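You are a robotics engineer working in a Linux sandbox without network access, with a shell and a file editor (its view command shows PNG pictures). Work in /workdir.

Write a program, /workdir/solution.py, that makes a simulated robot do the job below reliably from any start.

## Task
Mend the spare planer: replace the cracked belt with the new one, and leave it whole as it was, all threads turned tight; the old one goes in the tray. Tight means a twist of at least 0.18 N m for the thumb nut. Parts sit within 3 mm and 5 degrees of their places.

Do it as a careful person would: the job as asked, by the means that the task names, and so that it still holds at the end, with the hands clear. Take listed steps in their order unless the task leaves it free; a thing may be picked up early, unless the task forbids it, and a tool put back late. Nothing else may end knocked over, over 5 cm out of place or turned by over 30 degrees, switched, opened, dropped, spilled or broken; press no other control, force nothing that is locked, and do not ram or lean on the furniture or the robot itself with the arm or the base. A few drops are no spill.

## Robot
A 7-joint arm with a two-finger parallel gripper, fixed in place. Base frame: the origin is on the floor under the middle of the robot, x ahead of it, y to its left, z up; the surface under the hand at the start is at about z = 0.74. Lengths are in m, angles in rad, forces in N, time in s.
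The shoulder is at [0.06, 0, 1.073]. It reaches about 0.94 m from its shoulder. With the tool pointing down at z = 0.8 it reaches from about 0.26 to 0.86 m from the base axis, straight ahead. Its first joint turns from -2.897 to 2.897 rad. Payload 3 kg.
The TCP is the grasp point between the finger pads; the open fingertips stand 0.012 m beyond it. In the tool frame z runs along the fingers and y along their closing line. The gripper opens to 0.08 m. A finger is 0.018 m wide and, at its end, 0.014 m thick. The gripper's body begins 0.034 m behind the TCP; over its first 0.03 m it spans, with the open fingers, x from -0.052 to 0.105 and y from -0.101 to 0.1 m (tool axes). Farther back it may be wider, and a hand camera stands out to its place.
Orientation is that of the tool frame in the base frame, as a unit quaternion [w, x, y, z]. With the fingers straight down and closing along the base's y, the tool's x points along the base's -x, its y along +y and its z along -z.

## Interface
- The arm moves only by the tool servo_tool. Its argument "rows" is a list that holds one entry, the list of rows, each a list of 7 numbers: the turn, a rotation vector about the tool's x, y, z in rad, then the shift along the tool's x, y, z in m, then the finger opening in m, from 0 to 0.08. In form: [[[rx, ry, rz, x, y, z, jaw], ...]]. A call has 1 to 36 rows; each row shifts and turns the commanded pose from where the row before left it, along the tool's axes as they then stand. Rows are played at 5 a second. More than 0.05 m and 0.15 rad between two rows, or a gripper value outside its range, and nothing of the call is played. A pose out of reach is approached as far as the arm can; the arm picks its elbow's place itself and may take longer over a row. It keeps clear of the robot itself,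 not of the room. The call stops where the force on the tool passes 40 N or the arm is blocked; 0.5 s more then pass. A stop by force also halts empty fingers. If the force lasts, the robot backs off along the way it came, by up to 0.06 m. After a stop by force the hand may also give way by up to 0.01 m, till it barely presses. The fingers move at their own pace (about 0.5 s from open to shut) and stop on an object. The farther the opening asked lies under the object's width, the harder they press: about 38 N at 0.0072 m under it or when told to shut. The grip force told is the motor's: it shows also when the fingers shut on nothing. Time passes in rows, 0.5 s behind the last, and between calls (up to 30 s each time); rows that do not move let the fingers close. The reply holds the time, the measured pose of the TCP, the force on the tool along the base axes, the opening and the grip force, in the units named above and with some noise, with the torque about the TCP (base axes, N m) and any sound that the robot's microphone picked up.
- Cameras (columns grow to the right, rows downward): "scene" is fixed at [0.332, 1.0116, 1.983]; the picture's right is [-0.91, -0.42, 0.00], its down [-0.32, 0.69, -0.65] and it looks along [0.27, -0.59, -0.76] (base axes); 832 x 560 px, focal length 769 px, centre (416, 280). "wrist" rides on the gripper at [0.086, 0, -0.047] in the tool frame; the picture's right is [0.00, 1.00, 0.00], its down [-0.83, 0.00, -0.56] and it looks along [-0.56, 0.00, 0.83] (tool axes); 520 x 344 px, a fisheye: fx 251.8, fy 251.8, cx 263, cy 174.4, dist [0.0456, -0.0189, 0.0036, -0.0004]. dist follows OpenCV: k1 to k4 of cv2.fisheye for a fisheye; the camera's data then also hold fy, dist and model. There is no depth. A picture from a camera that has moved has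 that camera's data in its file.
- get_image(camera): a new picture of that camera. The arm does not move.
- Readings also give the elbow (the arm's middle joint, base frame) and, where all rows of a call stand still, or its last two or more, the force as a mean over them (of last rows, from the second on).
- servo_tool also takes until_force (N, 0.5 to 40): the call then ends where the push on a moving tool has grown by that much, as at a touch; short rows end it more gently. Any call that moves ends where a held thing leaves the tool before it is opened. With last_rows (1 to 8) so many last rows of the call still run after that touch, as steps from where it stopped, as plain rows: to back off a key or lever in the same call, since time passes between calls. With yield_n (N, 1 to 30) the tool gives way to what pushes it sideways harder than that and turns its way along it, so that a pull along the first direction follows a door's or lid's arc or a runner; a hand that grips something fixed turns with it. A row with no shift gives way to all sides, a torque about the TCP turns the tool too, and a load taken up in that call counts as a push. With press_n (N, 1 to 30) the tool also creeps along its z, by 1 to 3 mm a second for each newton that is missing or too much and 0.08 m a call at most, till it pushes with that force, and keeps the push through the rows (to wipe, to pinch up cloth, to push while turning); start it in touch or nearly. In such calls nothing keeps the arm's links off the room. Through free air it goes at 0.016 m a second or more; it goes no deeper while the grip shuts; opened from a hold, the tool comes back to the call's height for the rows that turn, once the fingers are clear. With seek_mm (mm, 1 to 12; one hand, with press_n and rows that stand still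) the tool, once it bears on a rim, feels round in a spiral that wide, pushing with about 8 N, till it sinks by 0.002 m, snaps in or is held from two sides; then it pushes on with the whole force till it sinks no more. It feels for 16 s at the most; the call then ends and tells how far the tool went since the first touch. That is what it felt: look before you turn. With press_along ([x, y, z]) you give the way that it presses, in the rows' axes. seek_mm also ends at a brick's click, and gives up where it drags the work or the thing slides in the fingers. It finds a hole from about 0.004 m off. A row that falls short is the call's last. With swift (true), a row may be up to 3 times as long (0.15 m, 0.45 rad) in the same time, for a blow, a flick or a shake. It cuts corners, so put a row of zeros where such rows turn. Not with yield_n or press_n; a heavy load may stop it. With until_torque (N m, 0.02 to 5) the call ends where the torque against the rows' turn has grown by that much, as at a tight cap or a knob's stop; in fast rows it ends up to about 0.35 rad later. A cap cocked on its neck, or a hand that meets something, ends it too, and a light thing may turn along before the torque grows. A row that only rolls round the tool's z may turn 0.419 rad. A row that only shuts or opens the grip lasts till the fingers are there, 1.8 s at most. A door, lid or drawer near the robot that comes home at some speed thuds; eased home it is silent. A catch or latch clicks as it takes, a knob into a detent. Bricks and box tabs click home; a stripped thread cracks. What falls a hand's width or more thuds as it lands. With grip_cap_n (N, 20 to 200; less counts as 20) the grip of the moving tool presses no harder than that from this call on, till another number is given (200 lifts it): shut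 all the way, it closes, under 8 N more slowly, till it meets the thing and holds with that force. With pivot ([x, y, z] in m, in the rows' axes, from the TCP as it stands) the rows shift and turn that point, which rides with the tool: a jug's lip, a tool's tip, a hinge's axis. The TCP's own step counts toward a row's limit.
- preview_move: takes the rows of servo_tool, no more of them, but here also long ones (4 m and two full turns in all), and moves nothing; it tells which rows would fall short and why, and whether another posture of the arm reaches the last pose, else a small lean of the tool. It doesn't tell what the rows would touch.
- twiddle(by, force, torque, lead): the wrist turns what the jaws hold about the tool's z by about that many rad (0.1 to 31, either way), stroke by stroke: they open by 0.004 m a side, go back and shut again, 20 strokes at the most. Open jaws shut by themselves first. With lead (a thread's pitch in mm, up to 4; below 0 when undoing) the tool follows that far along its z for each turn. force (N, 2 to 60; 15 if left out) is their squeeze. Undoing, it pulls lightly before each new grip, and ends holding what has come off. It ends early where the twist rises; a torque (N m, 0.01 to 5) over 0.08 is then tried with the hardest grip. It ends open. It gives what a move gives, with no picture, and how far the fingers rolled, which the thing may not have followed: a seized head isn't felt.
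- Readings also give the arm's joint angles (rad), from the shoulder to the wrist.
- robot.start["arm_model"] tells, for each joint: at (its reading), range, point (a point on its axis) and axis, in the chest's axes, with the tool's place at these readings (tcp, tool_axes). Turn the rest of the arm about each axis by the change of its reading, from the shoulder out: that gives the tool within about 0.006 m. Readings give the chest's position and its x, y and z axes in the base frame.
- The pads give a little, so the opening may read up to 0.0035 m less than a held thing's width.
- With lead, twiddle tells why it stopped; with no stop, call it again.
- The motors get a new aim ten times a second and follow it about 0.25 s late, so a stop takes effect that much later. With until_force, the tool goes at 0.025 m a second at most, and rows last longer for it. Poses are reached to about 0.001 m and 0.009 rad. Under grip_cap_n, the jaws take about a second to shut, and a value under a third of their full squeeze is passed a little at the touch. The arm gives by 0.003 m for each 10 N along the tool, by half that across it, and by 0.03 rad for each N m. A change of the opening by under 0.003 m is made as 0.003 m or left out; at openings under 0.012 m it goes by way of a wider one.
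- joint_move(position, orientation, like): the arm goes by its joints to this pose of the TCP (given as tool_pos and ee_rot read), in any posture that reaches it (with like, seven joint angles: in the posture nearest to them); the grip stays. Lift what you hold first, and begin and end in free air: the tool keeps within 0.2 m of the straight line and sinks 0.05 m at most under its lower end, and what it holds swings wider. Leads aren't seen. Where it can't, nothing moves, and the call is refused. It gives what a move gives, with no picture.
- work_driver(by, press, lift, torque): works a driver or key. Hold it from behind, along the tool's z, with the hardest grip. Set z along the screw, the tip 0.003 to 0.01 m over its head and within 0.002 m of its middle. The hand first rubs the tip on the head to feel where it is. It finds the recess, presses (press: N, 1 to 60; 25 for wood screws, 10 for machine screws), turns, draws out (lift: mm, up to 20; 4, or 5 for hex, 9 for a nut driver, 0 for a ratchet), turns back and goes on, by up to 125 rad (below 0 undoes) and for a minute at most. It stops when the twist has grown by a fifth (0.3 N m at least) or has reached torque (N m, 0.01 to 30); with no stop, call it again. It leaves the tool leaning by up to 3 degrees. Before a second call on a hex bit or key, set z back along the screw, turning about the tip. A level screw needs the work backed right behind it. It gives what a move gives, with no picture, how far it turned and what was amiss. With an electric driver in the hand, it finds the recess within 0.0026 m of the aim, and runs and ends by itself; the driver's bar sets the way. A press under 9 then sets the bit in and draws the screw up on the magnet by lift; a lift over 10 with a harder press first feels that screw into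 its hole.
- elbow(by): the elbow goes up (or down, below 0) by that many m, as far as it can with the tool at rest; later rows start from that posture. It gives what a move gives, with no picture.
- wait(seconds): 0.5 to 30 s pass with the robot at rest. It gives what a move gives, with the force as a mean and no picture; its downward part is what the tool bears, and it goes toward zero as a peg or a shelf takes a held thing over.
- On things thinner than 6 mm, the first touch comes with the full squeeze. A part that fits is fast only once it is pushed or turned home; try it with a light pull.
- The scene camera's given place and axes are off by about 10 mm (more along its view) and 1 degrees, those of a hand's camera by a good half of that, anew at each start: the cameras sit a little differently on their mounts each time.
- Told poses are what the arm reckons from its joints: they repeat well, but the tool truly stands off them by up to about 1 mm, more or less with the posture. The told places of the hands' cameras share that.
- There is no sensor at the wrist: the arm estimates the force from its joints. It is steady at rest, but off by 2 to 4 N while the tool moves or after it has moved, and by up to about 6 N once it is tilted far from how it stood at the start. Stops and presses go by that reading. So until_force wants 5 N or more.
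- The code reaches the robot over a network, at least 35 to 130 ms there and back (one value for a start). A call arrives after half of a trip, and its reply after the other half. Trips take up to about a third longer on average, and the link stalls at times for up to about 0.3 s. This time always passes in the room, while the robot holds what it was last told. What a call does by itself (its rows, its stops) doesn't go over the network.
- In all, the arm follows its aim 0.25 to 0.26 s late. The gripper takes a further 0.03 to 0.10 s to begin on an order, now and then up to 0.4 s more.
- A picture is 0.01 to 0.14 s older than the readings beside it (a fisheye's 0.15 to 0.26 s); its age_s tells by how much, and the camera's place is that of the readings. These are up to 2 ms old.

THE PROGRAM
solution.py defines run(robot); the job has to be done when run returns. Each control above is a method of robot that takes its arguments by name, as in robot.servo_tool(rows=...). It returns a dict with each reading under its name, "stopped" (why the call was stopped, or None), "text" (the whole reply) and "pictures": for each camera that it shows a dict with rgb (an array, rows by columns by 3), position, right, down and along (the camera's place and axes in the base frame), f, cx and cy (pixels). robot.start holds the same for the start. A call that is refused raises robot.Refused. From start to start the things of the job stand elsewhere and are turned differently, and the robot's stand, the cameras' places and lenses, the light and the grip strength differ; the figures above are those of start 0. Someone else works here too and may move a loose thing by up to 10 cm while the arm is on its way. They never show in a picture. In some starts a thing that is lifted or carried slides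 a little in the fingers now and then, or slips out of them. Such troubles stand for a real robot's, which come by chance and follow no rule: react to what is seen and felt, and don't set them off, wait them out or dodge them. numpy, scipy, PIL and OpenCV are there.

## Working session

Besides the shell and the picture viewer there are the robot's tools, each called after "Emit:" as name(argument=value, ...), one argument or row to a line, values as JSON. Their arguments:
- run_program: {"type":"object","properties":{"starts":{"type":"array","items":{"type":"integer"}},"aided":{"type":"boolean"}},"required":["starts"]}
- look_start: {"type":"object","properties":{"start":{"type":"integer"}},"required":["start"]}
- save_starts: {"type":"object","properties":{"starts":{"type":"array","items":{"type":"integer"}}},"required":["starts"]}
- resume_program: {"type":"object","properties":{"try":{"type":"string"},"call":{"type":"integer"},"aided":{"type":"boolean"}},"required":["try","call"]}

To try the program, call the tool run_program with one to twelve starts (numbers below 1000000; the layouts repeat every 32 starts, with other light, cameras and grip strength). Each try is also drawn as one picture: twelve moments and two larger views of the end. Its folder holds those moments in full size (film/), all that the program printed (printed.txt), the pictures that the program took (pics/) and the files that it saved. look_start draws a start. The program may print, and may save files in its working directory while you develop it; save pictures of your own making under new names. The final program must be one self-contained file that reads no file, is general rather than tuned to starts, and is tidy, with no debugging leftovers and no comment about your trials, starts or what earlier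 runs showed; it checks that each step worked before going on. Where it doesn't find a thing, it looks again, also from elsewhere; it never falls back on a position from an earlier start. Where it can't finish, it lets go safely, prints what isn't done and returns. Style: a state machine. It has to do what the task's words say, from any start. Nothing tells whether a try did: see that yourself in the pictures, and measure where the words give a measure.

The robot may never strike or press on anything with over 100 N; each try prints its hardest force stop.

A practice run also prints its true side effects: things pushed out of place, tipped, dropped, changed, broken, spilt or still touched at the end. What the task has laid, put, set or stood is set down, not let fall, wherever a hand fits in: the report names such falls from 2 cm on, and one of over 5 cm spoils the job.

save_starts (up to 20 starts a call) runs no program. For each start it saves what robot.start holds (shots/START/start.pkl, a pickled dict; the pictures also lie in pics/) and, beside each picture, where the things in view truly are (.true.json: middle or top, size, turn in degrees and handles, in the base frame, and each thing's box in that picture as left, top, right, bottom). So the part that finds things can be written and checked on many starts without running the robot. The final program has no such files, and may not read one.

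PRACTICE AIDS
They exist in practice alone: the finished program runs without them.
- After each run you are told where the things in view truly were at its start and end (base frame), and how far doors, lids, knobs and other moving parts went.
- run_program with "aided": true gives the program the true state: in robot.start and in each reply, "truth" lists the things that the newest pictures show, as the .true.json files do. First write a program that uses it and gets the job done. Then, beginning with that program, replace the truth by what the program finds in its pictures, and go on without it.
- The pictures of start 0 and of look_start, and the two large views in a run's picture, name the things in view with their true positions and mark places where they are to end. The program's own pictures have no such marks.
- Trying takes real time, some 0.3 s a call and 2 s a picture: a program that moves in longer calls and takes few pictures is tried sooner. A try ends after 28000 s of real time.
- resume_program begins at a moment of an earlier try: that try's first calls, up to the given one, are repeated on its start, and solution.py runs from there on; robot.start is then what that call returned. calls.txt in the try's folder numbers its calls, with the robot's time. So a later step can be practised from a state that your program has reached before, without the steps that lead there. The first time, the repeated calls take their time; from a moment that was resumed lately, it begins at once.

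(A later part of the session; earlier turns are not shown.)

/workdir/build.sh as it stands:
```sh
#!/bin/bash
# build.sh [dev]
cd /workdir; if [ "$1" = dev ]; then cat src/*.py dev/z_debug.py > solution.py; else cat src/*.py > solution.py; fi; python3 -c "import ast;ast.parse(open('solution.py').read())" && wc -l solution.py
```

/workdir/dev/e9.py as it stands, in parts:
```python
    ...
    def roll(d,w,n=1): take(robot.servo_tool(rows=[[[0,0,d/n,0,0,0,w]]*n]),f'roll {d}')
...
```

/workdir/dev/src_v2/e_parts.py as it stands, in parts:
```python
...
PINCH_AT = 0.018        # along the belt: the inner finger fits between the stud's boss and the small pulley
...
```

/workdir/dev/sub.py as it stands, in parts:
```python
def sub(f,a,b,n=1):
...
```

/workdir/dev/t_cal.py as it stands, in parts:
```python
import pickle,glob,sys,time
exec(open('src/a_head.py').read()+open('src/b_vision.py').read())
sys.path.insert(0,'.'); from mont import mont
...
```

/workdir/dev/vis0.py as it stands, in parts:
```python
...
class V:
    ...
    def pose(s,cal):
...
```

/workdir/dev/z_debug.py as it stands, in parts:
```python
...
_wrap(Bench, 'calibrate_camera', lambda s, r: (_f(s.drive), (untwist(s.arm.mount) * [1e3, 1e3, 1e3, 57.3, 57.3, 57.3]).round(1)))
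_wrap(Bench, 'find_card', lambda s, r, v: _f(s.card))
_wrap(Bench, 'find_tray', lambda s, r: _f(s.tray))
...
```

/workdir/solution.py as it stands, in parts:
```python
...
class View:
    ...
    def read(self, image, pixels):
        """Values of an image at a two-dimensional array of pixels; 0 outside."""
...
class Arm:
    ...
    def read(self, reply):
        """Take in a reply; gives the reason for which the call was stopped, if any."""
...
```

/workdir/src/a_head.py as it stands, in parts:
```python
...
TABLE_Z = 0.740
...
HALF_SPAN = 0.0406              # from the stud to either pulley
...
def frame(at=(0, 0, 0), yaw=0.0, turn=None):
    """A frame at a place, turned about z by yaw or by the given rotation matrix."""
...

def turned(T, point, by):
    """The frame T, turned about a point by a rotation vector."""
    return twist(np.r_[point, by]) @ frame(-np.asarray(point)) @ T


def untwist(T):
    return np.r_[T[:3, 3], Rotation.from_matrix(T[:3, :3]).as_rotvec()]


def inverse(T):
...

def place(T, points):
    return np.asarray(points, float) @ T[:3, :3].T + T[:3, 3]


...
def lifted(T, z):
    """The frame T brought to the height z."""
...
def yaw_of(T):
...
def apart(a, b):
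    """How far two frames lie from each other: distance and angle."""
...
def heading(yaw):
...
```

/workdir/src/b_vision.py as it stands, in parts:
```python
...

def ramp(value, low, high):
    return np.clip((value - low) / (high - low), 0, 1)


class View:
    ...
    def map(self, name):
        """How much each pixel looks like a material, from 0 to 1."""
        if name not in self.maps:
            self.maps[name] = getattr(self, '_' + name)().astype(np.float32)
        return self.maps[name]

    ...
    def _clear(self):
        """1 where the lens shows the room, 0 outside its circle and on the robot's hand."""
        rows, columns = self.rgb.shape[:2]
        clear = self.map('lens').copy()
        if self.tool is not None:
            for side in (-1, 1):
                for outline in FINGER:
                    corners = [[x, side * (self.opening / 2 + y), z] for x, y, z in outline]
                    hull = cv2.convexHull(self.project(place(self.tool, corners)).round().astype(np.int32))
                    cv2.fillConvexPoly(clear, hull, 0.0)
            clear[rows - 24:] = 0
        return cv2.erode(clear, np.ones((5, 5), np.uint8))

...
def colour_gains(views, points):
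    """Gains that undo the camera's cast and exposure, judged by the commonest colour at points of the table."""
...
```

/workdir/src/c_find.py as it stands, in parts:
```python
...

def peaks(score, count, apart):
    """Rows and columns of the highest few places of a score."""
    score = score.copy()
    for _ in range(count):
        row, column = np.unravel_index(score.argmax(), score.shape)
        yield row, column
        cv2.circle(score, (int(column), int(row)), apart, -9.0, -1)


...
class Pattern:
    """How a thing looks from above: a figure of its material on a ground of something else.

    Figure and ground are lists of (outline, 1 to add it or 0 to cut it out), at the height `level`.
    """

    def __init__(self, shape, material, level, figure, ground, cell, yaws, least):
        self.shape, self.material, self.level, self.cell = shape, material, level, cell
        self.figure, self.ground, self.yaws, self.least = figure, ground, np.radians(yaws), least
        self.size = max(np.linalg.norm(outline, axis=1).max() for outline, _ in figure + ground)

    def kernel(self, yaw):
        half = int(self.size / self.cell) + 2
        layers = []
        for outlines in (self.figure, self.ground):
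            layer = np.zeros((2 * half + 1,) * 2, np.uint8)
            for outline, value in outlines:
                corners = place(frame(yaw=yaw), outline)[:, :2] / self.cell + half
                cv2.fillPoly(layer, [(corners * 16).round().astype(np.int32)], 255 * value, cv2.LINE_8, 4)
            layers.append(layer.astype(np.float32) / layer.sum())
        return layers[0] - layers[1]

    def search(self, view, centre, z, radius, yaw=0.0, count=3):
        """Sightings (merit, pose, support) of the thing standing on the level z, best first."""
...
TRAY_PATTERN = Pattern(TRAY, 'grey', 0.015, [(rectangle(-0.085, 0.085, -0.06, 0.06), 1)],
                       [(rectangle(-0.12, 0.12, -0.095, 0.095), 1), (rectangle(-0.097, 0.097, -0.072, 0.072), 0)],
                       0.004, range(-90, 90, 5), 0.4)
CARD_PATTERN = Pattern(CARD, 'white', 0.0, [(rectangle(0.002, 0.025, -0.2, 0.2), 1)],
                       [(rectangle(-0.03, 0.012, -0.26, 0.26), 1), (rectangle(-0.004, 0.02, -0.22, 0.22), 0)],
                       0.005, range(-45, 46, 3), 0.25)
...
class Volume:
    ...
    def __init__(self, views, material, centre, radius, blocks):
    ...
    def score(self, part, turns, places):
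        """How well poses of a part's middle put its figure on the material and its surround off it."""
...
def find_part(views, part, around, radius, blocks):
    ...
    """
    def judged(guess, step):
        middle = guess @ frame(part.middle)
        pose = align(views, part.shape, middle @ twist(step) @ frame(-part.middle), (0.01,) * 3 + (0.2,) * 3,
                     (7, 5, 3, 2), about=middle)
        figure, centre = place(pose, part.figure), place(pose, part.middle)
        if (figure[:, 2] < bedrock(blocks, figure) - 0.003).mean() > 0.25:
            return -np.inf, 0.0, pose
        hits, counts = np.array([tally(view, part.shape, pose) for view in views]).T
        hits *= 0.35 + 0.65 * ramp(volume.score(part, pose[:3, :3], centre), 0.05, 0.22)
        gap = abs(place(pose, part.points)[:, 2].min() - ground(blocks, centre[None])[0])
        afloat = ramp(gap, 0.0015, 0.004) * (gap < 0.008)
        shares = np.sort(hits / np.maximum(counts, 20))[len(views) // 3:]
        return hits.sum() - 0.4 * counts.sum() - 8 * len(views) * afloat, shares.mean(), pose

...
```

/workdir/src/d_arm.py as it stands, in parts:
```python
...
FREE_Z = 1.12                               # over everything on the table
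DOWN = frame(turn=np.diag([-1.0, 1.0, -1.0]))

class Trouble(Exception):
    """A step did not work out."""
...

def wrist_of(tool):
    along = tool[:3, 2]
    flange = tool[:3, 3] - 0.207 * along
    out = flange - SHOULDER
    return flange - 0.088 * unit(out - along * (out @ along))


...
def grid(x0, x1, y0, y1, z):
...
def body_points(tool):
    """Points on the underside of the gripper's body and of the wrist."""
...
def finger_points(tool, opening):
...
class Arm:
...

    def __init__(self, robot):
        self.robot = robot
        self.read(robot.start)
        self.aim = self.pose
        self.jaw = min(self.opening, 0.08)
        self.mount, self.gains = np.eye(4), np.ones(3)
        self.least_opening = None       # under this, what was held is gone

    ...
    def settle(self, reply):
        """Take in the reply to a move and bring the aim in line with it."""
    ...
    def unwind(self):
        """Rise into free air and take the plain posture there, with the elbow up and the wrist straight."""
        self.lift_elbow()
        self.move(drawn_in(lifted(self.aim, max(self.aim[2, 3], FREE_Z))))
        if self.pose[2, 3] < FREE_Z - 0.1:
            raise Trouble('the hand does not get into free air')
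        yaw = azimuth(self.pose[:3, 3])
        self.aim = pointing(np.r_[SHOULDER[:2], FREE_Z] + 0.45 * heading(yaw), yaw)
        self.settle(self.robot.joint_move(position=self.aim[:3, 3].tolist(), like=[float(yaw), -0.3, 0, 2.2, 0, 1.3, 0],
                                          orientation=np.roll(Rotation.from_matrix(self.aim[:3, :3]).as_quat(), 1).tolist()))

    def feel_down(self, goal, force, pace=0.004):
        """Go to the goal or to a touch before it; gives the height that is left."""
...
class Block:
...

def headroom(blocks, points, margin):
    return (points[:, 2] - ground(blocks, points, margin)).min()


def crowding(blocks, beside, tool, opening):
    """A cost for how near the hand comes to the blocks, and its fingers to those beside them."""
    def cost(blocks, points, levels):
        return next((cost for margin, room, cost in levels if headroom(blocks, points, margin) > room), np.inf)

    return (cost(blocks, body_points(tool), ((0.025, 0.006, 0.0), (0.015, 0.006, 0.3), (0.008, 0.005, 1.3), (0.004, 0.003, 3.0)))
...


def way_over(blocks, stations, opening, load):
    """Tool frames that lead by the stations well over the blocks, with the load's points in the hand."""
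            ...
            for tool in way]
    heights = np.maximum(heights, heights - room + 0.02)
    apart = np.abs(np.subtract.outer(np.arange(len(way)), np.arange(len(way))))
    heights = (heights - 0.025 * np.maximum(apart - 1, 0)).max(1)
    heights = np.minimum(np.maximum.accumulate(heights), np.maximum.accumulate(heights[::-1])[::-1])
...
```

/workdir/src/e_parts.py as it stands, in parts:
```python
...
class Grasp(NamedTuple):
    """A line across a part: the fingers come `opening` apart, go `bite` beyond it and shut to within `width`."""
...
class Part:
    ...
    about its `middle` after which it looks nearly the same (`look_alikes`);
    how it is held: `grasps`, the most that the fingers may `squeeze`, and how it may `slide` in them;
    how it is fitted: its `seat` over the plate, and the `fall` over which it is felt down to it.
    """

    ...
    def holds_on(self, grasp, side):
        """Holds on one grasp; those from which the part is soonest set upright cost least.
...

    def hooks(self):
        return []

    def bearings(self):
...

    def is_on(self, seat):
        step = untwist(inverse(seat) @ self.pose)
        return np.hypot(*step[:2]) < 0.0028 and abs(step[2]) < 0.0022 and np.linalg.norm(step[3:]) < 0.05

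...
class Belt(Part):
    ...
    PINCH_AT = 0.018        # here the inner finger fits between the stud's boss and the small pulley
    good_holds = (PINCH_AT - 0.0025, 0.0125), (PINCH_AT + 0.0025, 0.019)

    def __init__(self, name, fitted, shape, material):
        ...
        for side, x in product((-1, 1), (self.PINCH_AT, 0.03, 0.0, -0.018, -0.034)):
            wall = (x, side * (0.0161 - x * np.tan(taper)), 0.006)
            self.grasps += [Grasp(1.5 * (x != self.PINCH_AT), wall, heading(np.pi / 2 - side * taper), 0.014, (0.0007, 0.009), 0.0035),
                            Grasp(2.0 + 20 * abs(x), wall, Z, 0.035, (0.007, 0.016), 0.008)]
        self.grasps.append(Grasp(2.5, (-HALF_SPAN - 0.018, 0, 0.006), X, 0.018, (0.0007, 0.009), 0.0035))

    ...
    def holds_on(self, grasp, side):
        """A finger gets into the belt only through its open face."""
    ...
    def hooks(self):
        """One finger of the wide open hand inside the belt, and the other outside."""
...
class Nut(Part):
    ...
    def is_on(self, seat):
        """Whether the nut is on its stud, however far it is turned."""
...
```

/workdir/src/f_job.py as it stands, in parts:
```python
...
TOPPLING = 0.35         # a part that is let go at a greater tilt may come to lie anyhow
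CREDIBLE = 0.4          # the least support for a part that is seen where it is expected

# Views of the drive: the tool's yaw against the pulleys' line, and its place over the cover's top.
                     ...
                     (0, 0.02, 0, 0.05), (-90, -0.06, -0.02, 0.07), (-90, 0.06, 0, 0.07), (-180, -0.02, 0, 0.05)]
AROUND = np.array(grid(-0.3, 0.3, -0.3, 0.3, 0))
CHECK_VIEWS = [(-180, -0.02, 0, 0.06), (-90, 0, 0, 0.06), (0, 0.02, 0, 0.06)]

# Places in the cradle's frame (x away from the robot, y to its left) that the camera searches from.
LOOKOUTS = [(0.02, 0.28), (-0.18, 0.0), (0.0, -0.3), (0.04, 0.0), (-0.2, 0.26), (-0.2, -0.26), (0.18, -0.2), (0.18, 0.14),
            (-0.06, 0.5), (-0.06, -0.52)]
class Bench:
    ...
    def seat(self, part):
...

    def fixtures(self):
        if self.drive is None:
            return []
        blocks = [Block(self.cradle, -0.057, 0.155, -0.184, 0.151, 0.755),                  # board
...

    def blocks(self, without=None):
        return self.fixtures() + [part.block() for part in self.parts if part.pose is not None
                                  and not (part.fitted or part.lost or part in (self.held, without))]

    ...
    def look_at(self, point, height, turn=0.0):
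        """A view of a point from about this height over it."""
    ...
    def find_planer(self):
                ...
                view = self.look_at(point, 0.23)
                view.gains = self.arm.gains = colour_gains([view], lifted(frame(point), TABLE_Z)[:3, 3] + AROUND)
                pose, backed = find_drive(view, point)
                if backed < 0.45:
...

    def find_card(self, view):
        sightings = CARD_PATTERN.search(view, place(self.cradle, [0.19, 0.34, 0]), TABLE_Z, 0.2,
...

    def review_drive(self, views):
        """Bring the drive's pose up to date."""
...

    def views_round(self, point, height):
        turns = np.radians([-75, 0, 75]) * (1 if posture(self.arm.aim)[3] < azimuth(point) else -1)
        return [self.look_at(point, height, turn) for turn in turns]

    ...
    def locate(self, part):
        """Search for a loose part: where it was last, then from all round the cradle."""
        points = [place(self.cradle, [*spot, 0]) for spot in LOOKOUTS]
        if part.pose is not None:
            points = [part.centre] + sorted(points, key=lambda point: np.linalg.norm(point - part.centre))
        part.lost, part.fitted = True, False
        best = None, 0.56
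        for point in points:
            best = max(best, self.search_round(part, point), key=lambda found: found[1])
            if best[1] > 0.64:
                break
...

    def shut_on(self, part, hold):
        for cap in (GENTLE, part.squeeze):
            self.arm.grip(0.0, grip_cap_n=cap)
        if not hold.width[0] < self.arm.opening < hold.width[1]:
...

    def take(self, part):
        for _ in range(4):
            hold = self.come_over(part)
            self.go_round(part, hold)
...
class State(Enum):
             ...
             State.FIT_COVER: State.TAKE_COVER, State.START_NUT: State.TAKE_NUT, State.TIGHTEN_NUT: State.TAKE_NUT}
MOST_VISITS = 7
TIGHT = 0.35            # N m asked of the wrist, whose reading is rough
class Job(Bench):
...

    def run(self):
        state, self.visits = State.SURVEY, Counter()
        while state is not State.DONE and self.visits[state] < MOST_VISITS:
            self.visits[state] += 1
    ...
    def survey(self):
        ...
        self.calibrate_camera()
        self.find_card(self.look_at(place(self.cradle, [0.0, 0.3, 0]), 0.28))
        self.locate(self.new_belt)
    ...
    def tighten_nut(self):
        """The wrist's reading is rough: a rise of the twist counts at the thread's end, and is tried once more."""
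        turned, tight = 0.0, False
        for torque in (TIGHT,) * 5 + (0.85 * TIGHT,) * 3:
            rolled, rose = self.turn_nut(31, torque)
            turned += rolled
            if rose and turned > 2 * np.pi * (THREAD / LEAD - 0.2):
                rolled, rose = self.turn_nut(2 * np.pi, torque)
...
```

```bash
cd /workdir && sed -n '/=== take_new_belt/,/=== take_cover/p' runs/031_start15/log.txt | grep -E "^(=|>|!)|grip_cap|pic" | cut -c1-210 | grep -v "choose" | head -70
```

```text
=== take_new_belt (call 170, cpu 18)
  #174 pic [('belt', [0.679, 0.426, 0.746], 36.0, 0), ('belt cover', [0.576, -0.097, 0.752], 180.0, 0), ('thumb nut', [0.553, 0.022, 0.747], -128.0, 0)]
> review ('new belt', '[675.5 423.5 740.0 yaw -143.7 tilt 0.0]', 0.82, 'TRUTH off [-1 -1  0] tilt 0 in cradle [-62 394   6]')
  #177 servo 1 {'grip_cap_n': 20} t=416.9 p=[0.6699, 0.4006, 0.7536] F=[-0.7, 0.9, 0.5] w=0.0021 q3=0.31
  #178 servo 1 {'grip_cap_n': 200} t=418.2 p=[0.6699, 0.4006, 0.7536] F=[-0.7, 0.8, 0.6] w=0.0019 q3=0.31
=== fit_new_belt (call 180, cpu 18)
  #183 pic [('belt', [0.744, 0.029, 0.945], -76.0, 4), ('belt cover', [0.576, -0.097, 0.752], 180.0, 0), ('thumb nut', [0.553, 0.022, 0.747], -128.0, 0)]
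> inspect ('new belt', 'tool on part', '[19.8 14.6 16.1 yaw 175.7 lean [0.5 5.9]]', 'part', '[743.3 31.8 937.9 yaw 104.3 tilt 5.7]', 0.96)
! put_on: the new belt has moved in the fingers
  #188 pic [('belt', [0.58, 0.143, 0.786], 0.0, 0), ('belt cover', [0.576, -0.097, 0.752], 180.0, 0), ('thumb nut', [0.553, 0.022, 0.747], -128.0, 0), ('cracked belt', [0.774, -0.28, 0.75], 2.0, 0)]
> inspect ('new belt', 'tool on part', '[19.3 14.6 16.9 yaw 175.3 lean [0.7 8.1]]', 'part', '[575.7 142.3 778.8 yaw -179.7 tilt 2.1]', 0.99)
  #195 pic [('belt', [0.581, 0.141, 0.746], 0.0, 0), ('belt cover', [0.576, -0.097, 0.752], 180.0, 0), ('thumb nut', [0.553, 0.022, 0.747], -128.0, 0)]
> clings ('new belt', False)
  #199 pic [('belt', [0.581, 0.141, 0.746], 0.0, 0), ('belt cover', [0.576, -0.097, 0.752], 180.0, 0), ('thumb nut', [0.553, 0.022, 0.747], -128.0, 0), ('cracked belt', [0.774, -0.28, 0.75], 2.0, 0)]
> review ('new belt', '[577.7 141.0 740.0 yaw 179.9 tilt 0.0]', 0.88, 'TRUTH off [0 0 0] tilt 0 in cradle [-161  109    6]')
=== take_new_belt (call 199, cpu 19)
  #203 pic [('belt', [0.581, 0.141, 0.746], 0.0, 0), ('belt cover', [0.576, -0.097, 0.752], 180.0, 0), ('thumb nut', [0.553, 0.022, 0.747], -128.0, 0), ('cracked belt', [0.774, -0.28, 0.75], 2.0, 0)]
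> review ('new belt', '[577.6 141.1 740.0 yaw 179.9 tilt 0.0]', 0.78, 'TRUTH off [0 0 0] tilt 0 in cradle [-161  109    6]')
  #206 servo 1 {'grip_cap_n': 20} t=453.7 p=[0.5594, 0.1264, 0.7547] F=[-0.6, -2.0, 0.1] w=0.0019 q3=0.09
  #207 servo 1 {'grip_cap_n': 200} t=455.0 p=[0.5594, 0.1264, 0.7547] F=[-0.7, -2.0, 0.0] w=0.0019 q3=0.09
=== fit_new_belt (call 209, cpu 19)
  #212 pic [('belt', [0.743, 0.029, 0.943], -76.0, 6), ('belt cover', [0.576, -0.097, 0.752], 180.0, 0), ('thumb nut', [0.553, 0.022, 0.747], -128.0, 0)]
> inspect ('new belt', 'tool on part', '[18.3 14.7 15.5 yaw 176.4 lean [0.4 5.8]]', 'part', '[741.6 32.5 937.6 yaw 103.6 tilt 6.1]', 0.94)
! put_on: the new belt has moved in the fingers
  #217 pic [('belt', [0.581, 0.143, 0.785], 0.0, 0), ('belt cover', [0.576, -0.097, 0.752], 180.0, 0), ('thumb nut', [0.553, 0.022, 0.747], -128.0, 0), ('cracked belt', [0.774, -0.28, 0.75], 2.0, 0)]
> inspect ('new belt', 'tool on part', '[18.5 14.7 17.1 yaw 175.4 lean [0.6 7.6]]', 'part', '[576.9 142.4 777.9 yaw -179.2 tilt 1.9]', 0.99)
  #224 pic [('belt', [0.582, 0.143, 0.746], 0.0, 0), ('belt cover', [0.576, -0.097, 0.752], 180.0, 0), ('thumb nut', [0.553, 0.022, 0.747], -128.0, 0)]
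> clings ('new belt', False)
  #228 pic [('belt', [0.582, 0.143, 0.746], 0.0, 0), ('belt cover', [0.576, -0.097, 0.752], 180.0, 0), ('thumb nut', [0.553, 0.022, 0.747], -128.0, 0), ('cracked belt', [0.774, -0.28, 0.75], 2.0, 0)]
> review ('new belt', '[578.5 142.8 740.0 yaw 179.4 tilt 0.0]', 0.81, 'TRUTH off [-1  0  0] tilt 0 in cradle [-160  111    6]')
=== take_new_belt (call 228, cpu 20)
  #232 pic [('belt', [0.582, 0.143, 0.746], 0.0, 0), ('belt cover', [0.576, -0.097, 0.752], 180.0, 0), ('thumb nut', [0.553, 0.022, 0.747], -128.0, 0), ('cracked belt', [0.774, -0.28, 0.75], 2.0, 0)]
> review ('new belt', '[578.3 142.9 740.0 yaw 179.5 tilt 0.0]', 0.81, 'TRUTH off [-1  0  0] tilt 0 in cradle [-160  111    6]')
  #235 servo 1 {'grip_cap_n': 20} t=486.5 p=[0.5599, 0.1287, 0.7544] F=[-0.2, 0.3, 1.6] w=0.0019 q3=0.10
  #236 servo 1 {'grip_cap_n': 200} t=487.8 p=[0.5599, 0.1286, 0.7543] F=[-0.2, 0.2, 1.6] w=0.0019 q3=0.10
=== fit_new_belt (call 238, cpu 20)
  #241 pic [('belt', [0.743, 0.029, 0.948], -76.0, 0), ('belt cover', [0.576, -0.097, 0.752], 180.0, 0), ('thumb nut', [0.553, 0.022, 0.747], -128.0, 0)]
> inspect ('new belt', 'tool on part', '[19.0 14.7 14.2 yaw 175.8 lean [0.1 0.9]]', 'part', '[742.0 31.3 941.2 yaw 104.0 tilt 0.9]', 0.96)
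> put_on ('new belt', 1.2)
  #246 pic [('belt', [0.743, 0.03, 0.907], -76.0, 0), ('belt cover', [0.576, -0.097, 0.752], 180.0, 0), ('thumb nut', [0.553, 0.022, 0.747], -128.0, 0)]
> clings ('new belt', False)
  #251 pic [('belt', [0.743, 0.03, 0.907], -76.0, 0), ('belt cover', [0.576, -0.097, 0.752], 180.0, 0), ('thumb nut', [0.553, 0.022, 0.747], -128.0, 0), ('cracked belt', [0.774, -0.28, 0.75], 2.0, 0)]
  #254 pic [('belt', [0.743, 0.03, 0.907], -76.0, 0), ('belt cover', [0.576, -0.097, 0.752], 180.0, 0), ('thumb nut', [0.553, 0.022, 0.747], -128.0, 0), ('cracked belt', [0.774, -0.28, 0.75], 2.0, 0)]
  #257 pic [('belt', [0.743, 0.03, 0.907], -76.0, 0), ('belt cover', [0.576, -0.097, 0.752], 180.0, 0), ('thumb nut', [0.553, 0.022, 0.747], -128.0, 0)]
> review_drive ('[742.0 32.2 896.0 yaw 104.2 tilt 0.0]', 0.8)
> is_seated ('new belt', True, '[741.8 32.1 901.5 yaw 104.2 tilt 0.7]', '[742.0 32.2 901.0 yaw 104.2 tilt 0.0]')
=== take_cover (call 257, cpu 21)
```

```bash
cd /workdir && sed -n '/=== pull_old_belt/,/=== take_new_belt/p' runs/031_start4/log.txt | cut -c1-200 | sed -E "s/\('belt cover'[^)]*\),? ?//; s/\('thumb nut'[^)]*\),? ?//; s/\('belt',[^)]*\),? ?//" | head -70
```

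```text
=== pull_old_belt (call 117, cpu 16)
  #118 servo 14  t=363.4 p=[0.7984, 0.2651, 0.9898] F=[-1.0, -1.4, -1.6] w=0.068 q3=0.15
  #120 pic [('cracked belt', [0.646, 0.476, 0.907], -31.0,
> find_tray [866.5 288.8 740.0 yaw 47.0 tilt 0.0]
> choose ('[634.3 500.0 915.5 yaw -26.5 lean [ 0. -0.]]', 0.675, 5.658283046373863e-06)
  #122 servo 16  t=368.4 p=[0.6341, 0.5, 0.9753] F=[-0.2, -1.8, -0.3] w=0.0139 q3=0.07
  #124 pic [('cracked belt', [0.646, 0.476, 0.907], -31.0,
> review_drive ('[642.1 478.1 896.0 yaw 149.2 tilt 0.0]', 0.84)
> review ('cracked belt', '[642.1 478.1 901.0 yaw 149.2 tilt 0.0]', 0.84, 'TRUTH off [-1  1  0] tilt 0 in cradle [  1  -4 167]')
  #125 servo 4  t=370.9 p=[0.6339, 0.5001, 0.9432] F=[-0.5, -0.8, -0.6] w=0.0139 q3=0.07
  #126 servo 7 {'until_force': 8} t=372.9 p=[0.6339, 0.4995, 0.9151] F=[-0.2, 0.3, -1.5] w=0.0139 q3=0.07
  #127 servo 1 {'grip_cap_n': 20} t=374.6 p=[0.6341, 0.5001, 0.9153] F=[-0.2, -0.4, -1.1] w=0.002 q3=0.07
  #128 servo 1 {'grip_cap_n': 200} t=375.3 p=[0.6342, 0.5001, 0.9153] F=[-0.2, -0.5, -1.0] w=0.002 q3=0.07
  #129 servo 6  t=377.0 p=[0.6341, 0.5, 0.935] F=[-1.0, -0.2, -0.5] w=0.002 q3=0.07
  #130 servo 2  t=378.0 p=[0.6342, 0.4999, 0.9501] F=[-0.4, -0.2, -1.6] w=0.002 q3=0.07
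=== scrap_old_belt (call 130, cpu 17)
> choose ('[837.6 255.3 759.7 yaw 96.2 lean [ 3.3 -9.4]]', 0.707, '')
  #132 servo 36  t=386.0 p=[0.798, 0.2152, 0.8057] F=[-0.4, -0.5, -0.7] w=0.002 q3=0.37
  #133 servo 4  t=387.4 p=[0.8375, 0.2554, 0.7993] F=[1.1, -0.7, -0.3] w=0.002 q3=0.36
  #135 pic [('cracked belt', [0.853, 0.276, 0.796], 92.0, 
> inspect ('cracked belt', 'tool on part', '[18.9 -14.7 15.3 yaw -174.9 lean [-0.   0.5]]', 'part', '[854.2 275.1 788.0 yaw -88.5 tilt 9.8]', 1.0)
> choose ('[837.6 254.4 760.2 yaw 97.1 lean [ 3.8 -9.4]]', 0.706, '')
  #137 servo 1  t=389.4 p=[0.8377, 0.2541, 0.8013] F=[0.3, -0.5, -0.9] w=0.002 q3=0.37
  #138 servo 3  t=390.6 p=[0.8372, 0.2542, 0.7798] F=[-0.9, -1.6, -0.4] w=0.002 q3=0.36
  #139 servo 6 {'until_force': 6} t=392.3 p=[0.8368, 0.2538, 0.7591] F=[0.3, -0.6, 0.2] w=0.002 q3=0.35
  #140 servo 1  t=393.1 p=[0.837, 0.2536, 0.7599] F=[0.4, -0.9, 0.9] w=0.0139 q3=0.35
  #142 pic [('cracked belt', [0.849, 0.274, 0.75], 92.0, 0
> clings ('cracked belt', True)
  #143 servo 1 {'grip_cap_n': 20} t=395.9 p=[0.8371, 0.2541, 0.759] F=[0.5, -1.5, 0.2] w=0.002 q3=0.35
  #144 servo 1  t=396.9 p=[0.8372, 0.254, 0.7599] F=[0.7, -1.7, 1.5] w=0.0139 q3=0.35
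  #146 pic [('cracked belt', [0.852, 0.276, 0.75], 93.0, 0
> clings ('cracked belt', False)
  #147 servo 4  t=399.3 p=[0.8335, 0.2525, 0.7793] F=[-0.9, -0.2, -1.1] w=0.0143 q3=0.36
  #148 servo 5  t=400.9 p=[0.8272, 0.2499, 0.8188] F=[-0.5, -0.5, -0.4] w=0.0143 q3=0.37
  #150 pic [('cracked belt', [0.851, 0.276, 0.75], 93.0, 0
> review ('cracked belt', '[850.3 273.6 744.0 yaw -87.4 tilt 0.0]', 1.0, 'TRUTH off [-1  1  0] tilt 0 in cradle [   4 -291   10]')
  #151 servo 13  t=405.2 p=[0.7998, 0.2647, 0.9896] F=[-0.9, -0.2, -0.2] w=0.0143 q3=0.19
  #153 pic [('cracked belt', [0.851, 0.276, 0.75], 93.0, 0
> find_tray [860.6 287.3 740.0 yaw 46.4 tilt 0.0]
=== take_new_belt (call 153, cpu 17)
```

```bash
cd /workdir && cp -r src dev/src_v3 && ./build.sh && (python3 -m pyflakes solution.py; python3 -m pycodestyle --max-line-length=120 solution.py) 2>&1 | head -5; grep -nE '^.{121,}$' src/*.py | cut -c1-175; python3 - <<'E'
import ast,re,collections
s=open('/workdir/solution.py').read(); t=ast.parse(s)
names=set()
for n in ast.walk(t):
    if isinstance(n,(ast.FunctionDef,ast.ClassDef)): names.add(n.name)
    if isinstance(n,ast.Name) and isinstance(n.ctx,ast.Store): names.add(n.id)
    if isinstance(n,ast.Attribute) and isinstance(n.ctx,ast.Store): names.add(n.attr)
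    if isinstance(n,ast.arg): names.add(n.arg)
for n in sorted(names):
    c=len(re.findall(r'\b'+n+r'\b',s))
    if c<2 and not (n.startswith('_') and "'"+n[1:]+"'" in s) and n.upper() not in s: print('unused',n)
top={n.name for n in t.body if isinstance(n,(ast.FunctionDef,ast.ClassDef))}
for f in ast.walk(t):
    if isinstance(f,ast.FunctionDef):
        loc={n.id for n in ast.walk(f) if isinstance(n,ast.Name) and isinstance(n.ctx,ast.Store)}|{a.arg for a in f.args.args}
        if loc&top: print('shadow',f.name,loc&top)
E
grep -h "find_card" runs/02[6-9]*/log.txt runs/031*/log.txt runs/022*/log.txt| awk '{print $3}' | grep -c None; grep -h "> find_card" runs/*/log.txt | wc -l
```

```text
1934 solution.py
python3.13: No module named pyflakes
python3.13: No module named pycodestyle
src/b_vision.py:147:          [(x, y, z) for x in (-0.012, 0.012) for y, z in ((0, -0.008), (0.02, -0.002), (0.045, -0.034), (0.01, -0.034))]]
src/d_arm.py:171:                                          orientation=np.roll(Rotation.from_matrix(self.aim[:3, :3]).as_quat(), 1).tolist()))
src/d_arm.py:245:    return (cost(blocks, body_points(tool), ((0.025, 0.006, 0.0), (0.015, 0.006, 0.3), (0.008, 0.005, 1.3), (0.004, 0.003, 3.0)))
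src/d_arm.py:246:            + cost(beside, finger_points(tool, opening), ((0.01, -0.001, 0.0), (0.005, -0.001, 0.5), (0.0015, -0.001, 1.5))))
src/e_parts.py:81:        low, high = (bound(place(inverse(self.footprint) @ self.pose, self.points), axis=0) for bound in (np.min, np.max))
src/e_parts.py:176:            self.grasps += [Grasp(1.5 * (x != self.PINCH_AT), wall, heading(np.pi / 2 - side * taper), 0.014, (0.0007, 0.009), 0.0035),
src/e_parts.py:186:        return [hold for hold in super().holds_on(grasp, side) if grasp.across[2] or hold.down @ self.pose[:3, 2] < -0.6]
src/e_parts.py:222:              + [Grasp(2.0, (x, y, 0.0125), Z, 0.045, (0.019, 0.029), 0.005) for x in (-0.03, 0.0, 0.03) for y in (-0.018, 0.018)])
src/e_parts.py:242:    grasps = ([Grasp(0, (0, 0, 0.0095), heading(yaw), 0.045, (0.02, 0.028), 0.0065) for yaw in np.radians(range(0, 180, 30))]
src/f_job.py:18:LOOKOUTS = [(0.02, 0.28), (-0.18, 0.0), (0.0, -0.3), (0.04, 0.0), (-0.2, 0.26), (-0.2, -0.26), (0.18, -0.2), (0.18, 0.14),
unused _teal
shadow peaks {'apart'}
shadow way_over {'apart'}
shadow __init__ {'ground'}
shadow tighten_nut {'turned'}
0
56
```

```bash
cd /workdir && cat dev/sub.py && cat > dev/tidy1.py <<'E'
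exec(open('dev/sub.py').read())
def rep(f, a, b):
    p = 'src/' + f; s = open(p).read()
    assert s.count(a) == 1, (f, a, s.count(a))
    open(p, 'w').write(s.replace(a, b))

# ---- head
rep('a_head.py', '''def untwist(T):
''', '''def untwist(T):
    """The shift and the rotation vector of a frame."""
''')
rep('a_head.py', '''def place(T, points):
''', '''def place(T, points):
    """Points that are given in the frame T, as seen from outside it."""
''')
rep('a_head.py', '''def turned(T, point, by):''', '''def quaternion(T):
    """The turn of a frame as [w, x, y, z]."""
    return np.roll(Rotation.from_matrix(T[:3, :3]).as_quat(), 1)


def turned(T, point, by):''')

# ---- vision
rep('b_vision.py', '''          [(x, y, z) for x in (-0.012, 0.012) for y, z in ((0, -0.008), (0.02, -0.002), (0.045, -0.034), (0.01, -0.034))]]''',
'''          [(x, y, z) for x in (-0.012, 0.012)
           for y, z in ((0, -0.008), (0.02, -0.002), (0.045, -0.034), (0.01, -0.034))]]''')
rep('b_vision.py', '''        """How much each pixel looks like a material, from 0 to 1."""''',
'''        """How much each pixel looks like a material, from 0 to 1, as the method `_name` tells."""''')
rep('b_vision.py', '''        rows, columns = self.rgb.shape[:2]
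        clear = self.map('lens').copy()''', '''        clear = self.map('lens').copy()''')
rep('b_vision.py', "clear[rows - 24:] = 0", "clear[-24:] = 0")
rep('b_vision.py', '''def ramp(value, low, high):
''', '''def ramp(value, low, high):
    """0 at `low`, 1 at `high`, and even between them."""
''')

# ---- find
rep('c_find.py', "def peaks(score, count, apart):\n    \"\"\"Rows and columns of the highest few places of a score.\"\"\"",
    "def peaks(score, count, spacing):\n    \"\"\"Rows and columns of the highest few places of a score, at least `spacing` cells apart.\"\"\"")
rep('c_find.py', "(int(column), int(row)), apart,", "(int(column), int(row)), spacing,")
rep('c_find.py', "a figure of its material on a ground of something else.\n\n    Figure and ground are",
    "a figure of its material in a surround of something else.\n\n    Figure and surround are")
rep('c_find.py', "level, figure, ground, cell, yaws, least):", "level, figure, surround, cell, yaws, least):")
rep('c_find.py', "self.figure, self.ground, self.yaws, self.least = figure, ground, np", "self.figure, self.surround, self.yaws, self.least = figure, surround, np")
rep('c_find.py', "in figure + ground)", "in figure + surround)")
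rep('c_find.py', "(self.figure, self.ground)", "(self.figure, self.surround)")
rep('c_find.py', '''    def judged(guess, step):
''', '''    def judged(guess, step):
        """Merit, support and pose of a fit that begins at the guess, changed by the step."""
''')

# ---- arm
rep('d_arm.py', '''        self.settle(self.robot.joint_move(position=self.aim[:3, 3].tolist(), like=[float(yaw), -0.3, 0, 2.2, 0, 1.3, 0],
                                          orientation=np.roll(Rotation.from_matrix(self.aim[:3, :3]).as_quat(), 1).tolist()))''',
'''        self.settle(self.robot.joint_move(position=self.aim[:3, 3].tolist(), orientation=quaternion(self.aim).tolist(),
                                          like=[float(yaw), *PLAIN_JOINTS]))''')
rep('d_arm.py', '''DOWN = frame(''', '''PLAIN_JOINTS = [-0.3, 0, 2.2, 0, 1.3, 0]    # all but the first, with the elbow up and the wrist straight
DOWN = frame(''')
rep('d_arm.py', '''"""Rise into free air and take the plain posture there, with the elbow up and the wrist straight."""''',
    '''"""Rise into free air and take the plain posture there."""''')
s = open('src/d_arm.py').read()
a, b = s.index('def crowding('), s.index('def way_over(')
s = s[:a] + '''# Steps of closeness: the margin round the points, the room under them, and the cost.
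BODY_ROOM = [(0.025, 0.006, 0.0), (0.015, 0.006, 0.3), (0.008, 0.005, 1.3), (0.004, 0.003, 3.0)]
FINGER_ROOM = [(0.01, -0.001, 0.0), (0.005, -0.001, 0.5), (0.0015, -0.001, 1.5)]


def closeness(blocks, points, steps):
    return next((cost for margin, room, cost in steps if headroom(blocks, points, margin) > room), np.inf)


def crowding(blocks, beside, tool, opening):
    """A cost for how near the hand comes to the blocks, and its fingers to those beside them."""
    return (closeness(blocks, body_points(tool), BODY_ROOM)
            + closeness(beside, finger_points(tool, opening), FINGER_ROOM))


''' + s[b:]
open('src/d_arm.py', 'w').write(s)
rep('d_arm.py', '''    apart = np.abs(np.subtract.outer(np.arange(len(way)), np.arange(len(way))))
    heights = (heights - 0.025 * np.maximum(apart - 1, 0)).max(1)''', '''    steps_away = np.abs(np.subtract.outer(np.arange(len(way)), np.arange(len(way))))
    heights = (heights - 0.025 * np.maximum(steps_away - 1, 0)).max(1)''')
rep('d_arm.py', '''def headroom(blocks, points, margin):
''', '''def headroom(blocks, points, margin):
    """How far the points keep over whatever stands within the margin of them."""
''')
rep('d_arm.py', '''def wrist_of(tool):
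''', '''def wrist_of(tool):
    """About where the arm's wrist is when the tool has this frame."""
''')

# ---- parts
rep('e_parts.py', '''        low, high = (bound(place(inverse(self.footprint) @ self.pose, self.points), axis=0) for bound in (np.min, np.max))
''', '''        points = place(inverse(self.footprint) @ self.pose, self.points)
        low, high = points.min(0), points.max(0)
''')
rep('e_parts.py', '''            wall = (x, side * (0.0161 - x * np.tan(taper)), 0.006)
            self.grasps += [Grasp(1.5 * (x != self.PINCH_AT), wall, heading(np.pi / 2 - side * taper), 0.014, (0.0007, 0.009), 0.0035),
                            Grasp(2.0 + 20 * abs(x), wall, Z, 0.035, (0.007, 0.016), 0.008)]
        self.grasps.append(Grasp(2.5, (-HALF_SPAN - 0.018, 0, 0.006), X, 0.018, (0.0007, 0.009), 0.0035))''',
'''            wall, across = (x, side * (0.0161 - x * np.tan(taper)), 0.006), heading(np.pi / 2 - side * taper)
            self.grasps += [Grasp(1.5 * (x != self.PINCH_AT), wall, across, 0.014, self.THICKNESS, 0.0035),
                            Grasp(2.0 + 20 * abs(x), wall, Z, 0.035, self.WIDTH, 0.008)]
        self.grasps.append(Grasp(2.5, (-HALF_SPAN - 0.018, 0, 0.006), X, 0.018, self.THICKNESS, 0.0035))''')
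rep('e_parts.py', '''    good_holds = (PINCH_AT''', '''    THICKNESS, WIDTH = (0.0007, 0.009), (0.007, 0.016)
    good_holds = (PINCH_AT''')
rep('e_parts.py', '''        return [hold for hold in super().holds_on(grasp, side) if grasp.across[2] or hold.down @ self.pose[:3, 2] < -0.6]''',
'''        return [hold for hold in super().holds_on(grasp, side)
                if grasp.across[2] or hold.down @ self.pose[:3, 2] < -0.6]''')
rep('e_parts.py', '''0.005) for x in (-0.03, 0.0, 0.03) for y in (-0.018, 0.018)])''', '''0.005)
                 for x in (-0.03, 0.0, 0.03) for y in (-0.018, 0.018)])''')
rep('e_parts.py', '''0.0065) for yaw in np.radians(range(0, 180, 30))]''', '''0.0065)
               for yaw in np.radians(range(0, 180, 30))]''')
rep('e_parts.py', '''    how it is held: `grasps`, the most that the fingers may `squeeze`, and how it may `slide` in them;
    how it is fitted: its `seat` over the plate, and the `fall` over which it is felt down to it.''',
'''    how it is held: `grasps`, the most that the fingers may `squeeze`, and how it may `slide` in them;
    how it is fitted: its `seat` over the plate, the `fall` over which it is felt down to it, and
    the least and the greatest x and z of the TCP at which that can be done (`good_holds`).''')
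rep('e_parts.py', '''    def hooks(self):
        return []''', '''    def hooks(self):
        """Ways to hook the part as it lies flat on the table."""
        return []''')
rep('e_parts.py', '''    def is_on(self, seat):
        step''', '''    def is_on(self, seat):
        """Whether the part lies in its seat."""
        step''')

# ---- job
rep('f_job.py', '''LOOKOUTS = [(0.02, 0.28), (-0.18, 0.0), (0.0, -0.3), (0.04, 0.0), (-0.2, 0.26), (-0.2, -0.26), (0.18, -0.2), (0.18, 0.14),
            (-0.06, 0.5), (-0.06, -0.52)]''', '''LOOKOUTS = [(0.02, 0.28), (-0.18, 0.0), (0.0, -0.3), (0.04, 0.0), (-0.2, 0.26), (-0.2, -0.26),
            (0.18, -0.2), (0.18, 0.14), (-0.06, 0.5), (-0.06, -0.52)]
TRAY_LOOKOUTS = [(0.0, -0.3), (-0.12, -0.35), (0.1, -0.4), (-0.03, 0.3)]
CARD_LOOKOUTS = [(0.0, 0.3), (0.03, 0.42), (-0.08, 0.22)]''')
rep('f_job.py', '''AROUND = np.array(grid(-0.3, 0.3, -0.3, 0.3, 0))
CHECK_VIEWS = [(-180, -0.02, 0, 0.06), (-90, 0, 0, 0.06), (0, 0.02, 0, 0.06)]
''', '''CHECK_VIEWS = [(-180, -0.02, 0, 0.06), (-90, 0, 0, 0.06), (0, 0.02, 0, 0.06)]
''')
rep('f_job.py', '''                view.gains = self.arm.gains = colour_gains([view], lifted(frame(point), TABLE_Z)[:3, 3] + AROUND)
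''', '''                table = grid(point[0] - 0.3, point[0] + 0.3, point[1] - 0.3, point[1] + 0.3, TABLE_Z)
                view.gains = self.arm.gains = colour_gains([view], table)
''')
s = open('src/f_job.py').read()
a, b = s.index('    def find_card('), s.index('    def review_drive(')
s = s[:a] + '''    def lookouts(self, spots):
        return [place(self.cradle, [*spot, 0]) for spot in spots]

    def find_card(self):
        """The card only stands in the way: where no view shows one, there is none to keep clear of."""
        for point in self.lookouts(CARD_LOOKOUTS):
            sightings = CARD_PATTERN.search(self.look_at(point, 0.28), place(self.cradle, [0.19, 0.34, 0]),
                                            TABLE_Z, 0.2, yaw_of(self.cradle), count=6)
            if sightings and sightings[0][2] > 0.5:
                self.card = sightings[0][1]
                return

    def find_tray(self):
        points = self.lookouts(TRAY_LOOKOUTS)
        for point in points if self.tray is None else [self.tray[:3, 3]] + points:
            sightings = TRAY_PATTERN.search(self.look_at(point, 0.25), point, TABLE_Z, 0.2, yaw_of(self.cradle))
            if sightings and sightings[0][2] > 0.5:
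                self.tray = sightings[0][1]
                return
        raise Trouble('the tray is not to be seen')

''' + s[b:]
open('src/f_job.py', 'w').write(s)
rep('f_job.py', "self.find_card(self.look_at(place(self.cradle, [0.0, 0.3, 0]), 0.28))", "self.find_card()")
rep('f_job.py', "        points = [place(self.cradle, [*spot, 0]) for spot in LOOKOUTS]\n", "        points = self.lookouts(LOOKOUTS)\n")
rep('f_job.py', '''        best = None, 0.56
''', '''        best = None, LIKELY
''')
rep('f_job.py', "if best[1] > 0.64:", "if best[1] > CERTAIN:")
rep('f_job.py', '''CREDIBLE = 0.4          # the least support for a part that is seen where it is expected
''', '''CREDIBLE = 0.4          # the least support for a part that is seen where it is expected,
LIKELY = 0.56           # for one that is searched for,
CERTAIN = 0.64          # and for ending the search there
''')
rep('f_job.py', '''        turned, tight = 0.0, False''', '''        total, tight = 0.0, False''')
rep('f_job.py', '''            turned += rolled
            if rose and turned >''', '''            total += rolled
            if rose and total >''')
rep('f_job.py', "MOST_VISITS = 7", "MOST_VISITS = 8")
rep('f_job.py', '''    def run(self):
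        state, self.visits = State.SURVEY, Counter()
''', '''    def __init__(self, robot):
        super().__init__(robot)
        self.visits = Counter()

    def run(self):
        state = State.SURVEY
''')
rep('f_job.py', '''    def take(self, part):
''', '''    def take(self, part):
        """Grip a part and lift it; one that the hand cannot grip where it lies is first slid into the open."""
''')
rep('f_job.py', '''    def shut_on(self, part, hold):
''', '''    def shut_on(self, part, hold):
        """Shut the fingers, gently at first, and check by their opening that they have the part."""
''')
rep('f_job.py', '''    def fixtures(self):
''', '''    def fixtures(self):
        """Blocks for all that stands on the table and for the parts that sit on the drive."""
''')
rep('f_job.py', '''    def blocks(self, without=None):
''', '''    def blocks(self, without=None):
        """The fixtures and the parts that lie about."""
''')
rep('f_job.py', '''    def views_round(self, point, height):
''', '''    def views_round(self, point, height):
        """Views of a point from three sides."""
''')
E
python3 dev/tidy1.py && sed -i "s/_wrap(Bench, 'find_card', lambda s, r, v:/_wrap(Bench, 'find_card', lambda s, r:/" dev/z_debug.py && ./build.sh && grep -nE '^.{121,}$' src/*.py | cut -c1-175; python3 -c "import solution"; sed -n '/^class Job/,$p' src/f_job.py | head -75
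```

```text
def sub(f,a,b,n=1):
    s=open(f).read(); assert s.count(a)>=1,(f,a); open(f,'w').write(s.replace(a,b) if n==0 else s.replace(a,b,n))
def between_(f,a,b,new):
    s=open(f).read(); i=s.index(a); j=s.index(b,i) if b else len(s); open(f,'w').write(s[:i]+new+s[j:])
1977 solution.py
class Job(Bench):
    """The state machine.  Each state has a method of its name that gives the next state."""

    def __init__(self, robot):
        super().__init__(robot)
        self.visits = Counter()

    def run(self):
        state = State.SURVEY
        while state is not State.DONE and self.visits[state] < MOST_VISITS:
            self.visits[state] += 1
            try:
                state = getattr(self, state.name.lower())()
            except (Trouble, self.robot.Refused) as trouble:
                print(f'Trouble in "{state.value}": {trouble}')
                self.free_hand(isinstance(trouble, Slipped))
                state = FALL_BACK.get(state, state)
        self.withdraw()
        steps = list(State)
        undone = [step.value for step in steps[steps.index(state):-1]]
        print('Not done: ' + '; '.join(undone) if undone else 'The planer has its new belt.')

    def free_hand(self, slipped):
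        """After trouble: get clear, lay down what is still held, and straighten the arm."""
        for attempt in range(3):
            try:
                if slipped and self.held is not None:
                    self.held.pose, self.held.lost = self.arm.pose @ self.held.grip, True
                    self.held = None
                if self.arm.aim[2, 3] < PLATE_Z + 0.15:
                    self.arm.move(drawn_in(shifted(self.arm.aim, 0.04 * Z)), 0.01)
                if not slipped and (self.held is None or attempt):
                    self.arm.unwind()
                if self.held is not None:
                    self.park(self.held)
                return
            except (Trouble, self.robot.Refused) as trouble:
                slipped = isinstance(trouble, Slipped)

    def withdraw(self):
        """End with an empty hand, well over the work."""
        try:
            if self.held is not None:
                self.arm.feel_down(lifted(self.arm.aim, TABLE_Z), 6)
                self.let_go()
            self.arm.move(drawn_in(lifted(self.arm.aim, max(self.arm.aim[2, 3], PLATE_Z + 0.2))))
        except (Trouble, self.robot.Refused) as trouble:
            print(f'Trouble in getting clear: {trouble}')

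    def is_aside(self, part):
        """Whether a part that has been off the drive lies on the table, out of the way."""
        if part.lost:
            self.locate(part)
        return not part.fitted and part.lowest < TABLE_Z + 0.003

    def survey(self):
        self.drive = None
        self.find_planer()
        self.calibrate_camera()
        self.find_card()
        self.locate(self.new_belt)
        self.table_view = self.look_at(place(self.cradle, [-0.17, 0.0, 0]), 0.3)
        self.find_tray()
        return State.UNSCREW_NUT

    def unscrew_nut(self):
        if self.is_aside(self.nut):
            return State.LIFT_COVER
        self.take(self.nut)
        return State.PARK_NUT

    def park_nut(self):
        self.park(self.nut)
        return State.LIFT_COVER if self.is_aside(self.nut) else State.UNSCREW_NUT
```

```bash
cd /workdir && python3 - <<'E'
exec(open('dev/sub.py').read())
sub('src/f_job.py','''                slipped = isinstance(trouble, Slipped)

    def withdraw(self):
        """End with an empty hand, well over the work."""
        try:
            if self.held is not None:
                self.arm.feel_down(lifted(self.arm.aim, TABLE_Z), 6)
''','''                slipped = isinstance(trouble, Slipped)
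        self.withdraw()

    def withdraw(self):
        """Set what is held down where it is, and bring the empty hand well over the work."""
        try:
            if self.held is not None:
                self.held.lost = True
                self.arm.feel_down(lifted(self.arm.aim, TABLE_Z), 6)
''')
sub('src/f_job.py','''        except (Trouble, self.robot.Refused) as trouble:
            print(f'Trouble in getting clear: {trouble}')
''','''        except (Trouble, self.robot.Refused) as trouble:
            print(f'Trouble in getting clear: {trouble}')
            if isinstance(trouble, Slipped):
                self.held = None
''')
E
./build.sh dev
```

```text
2064 solution.py
```

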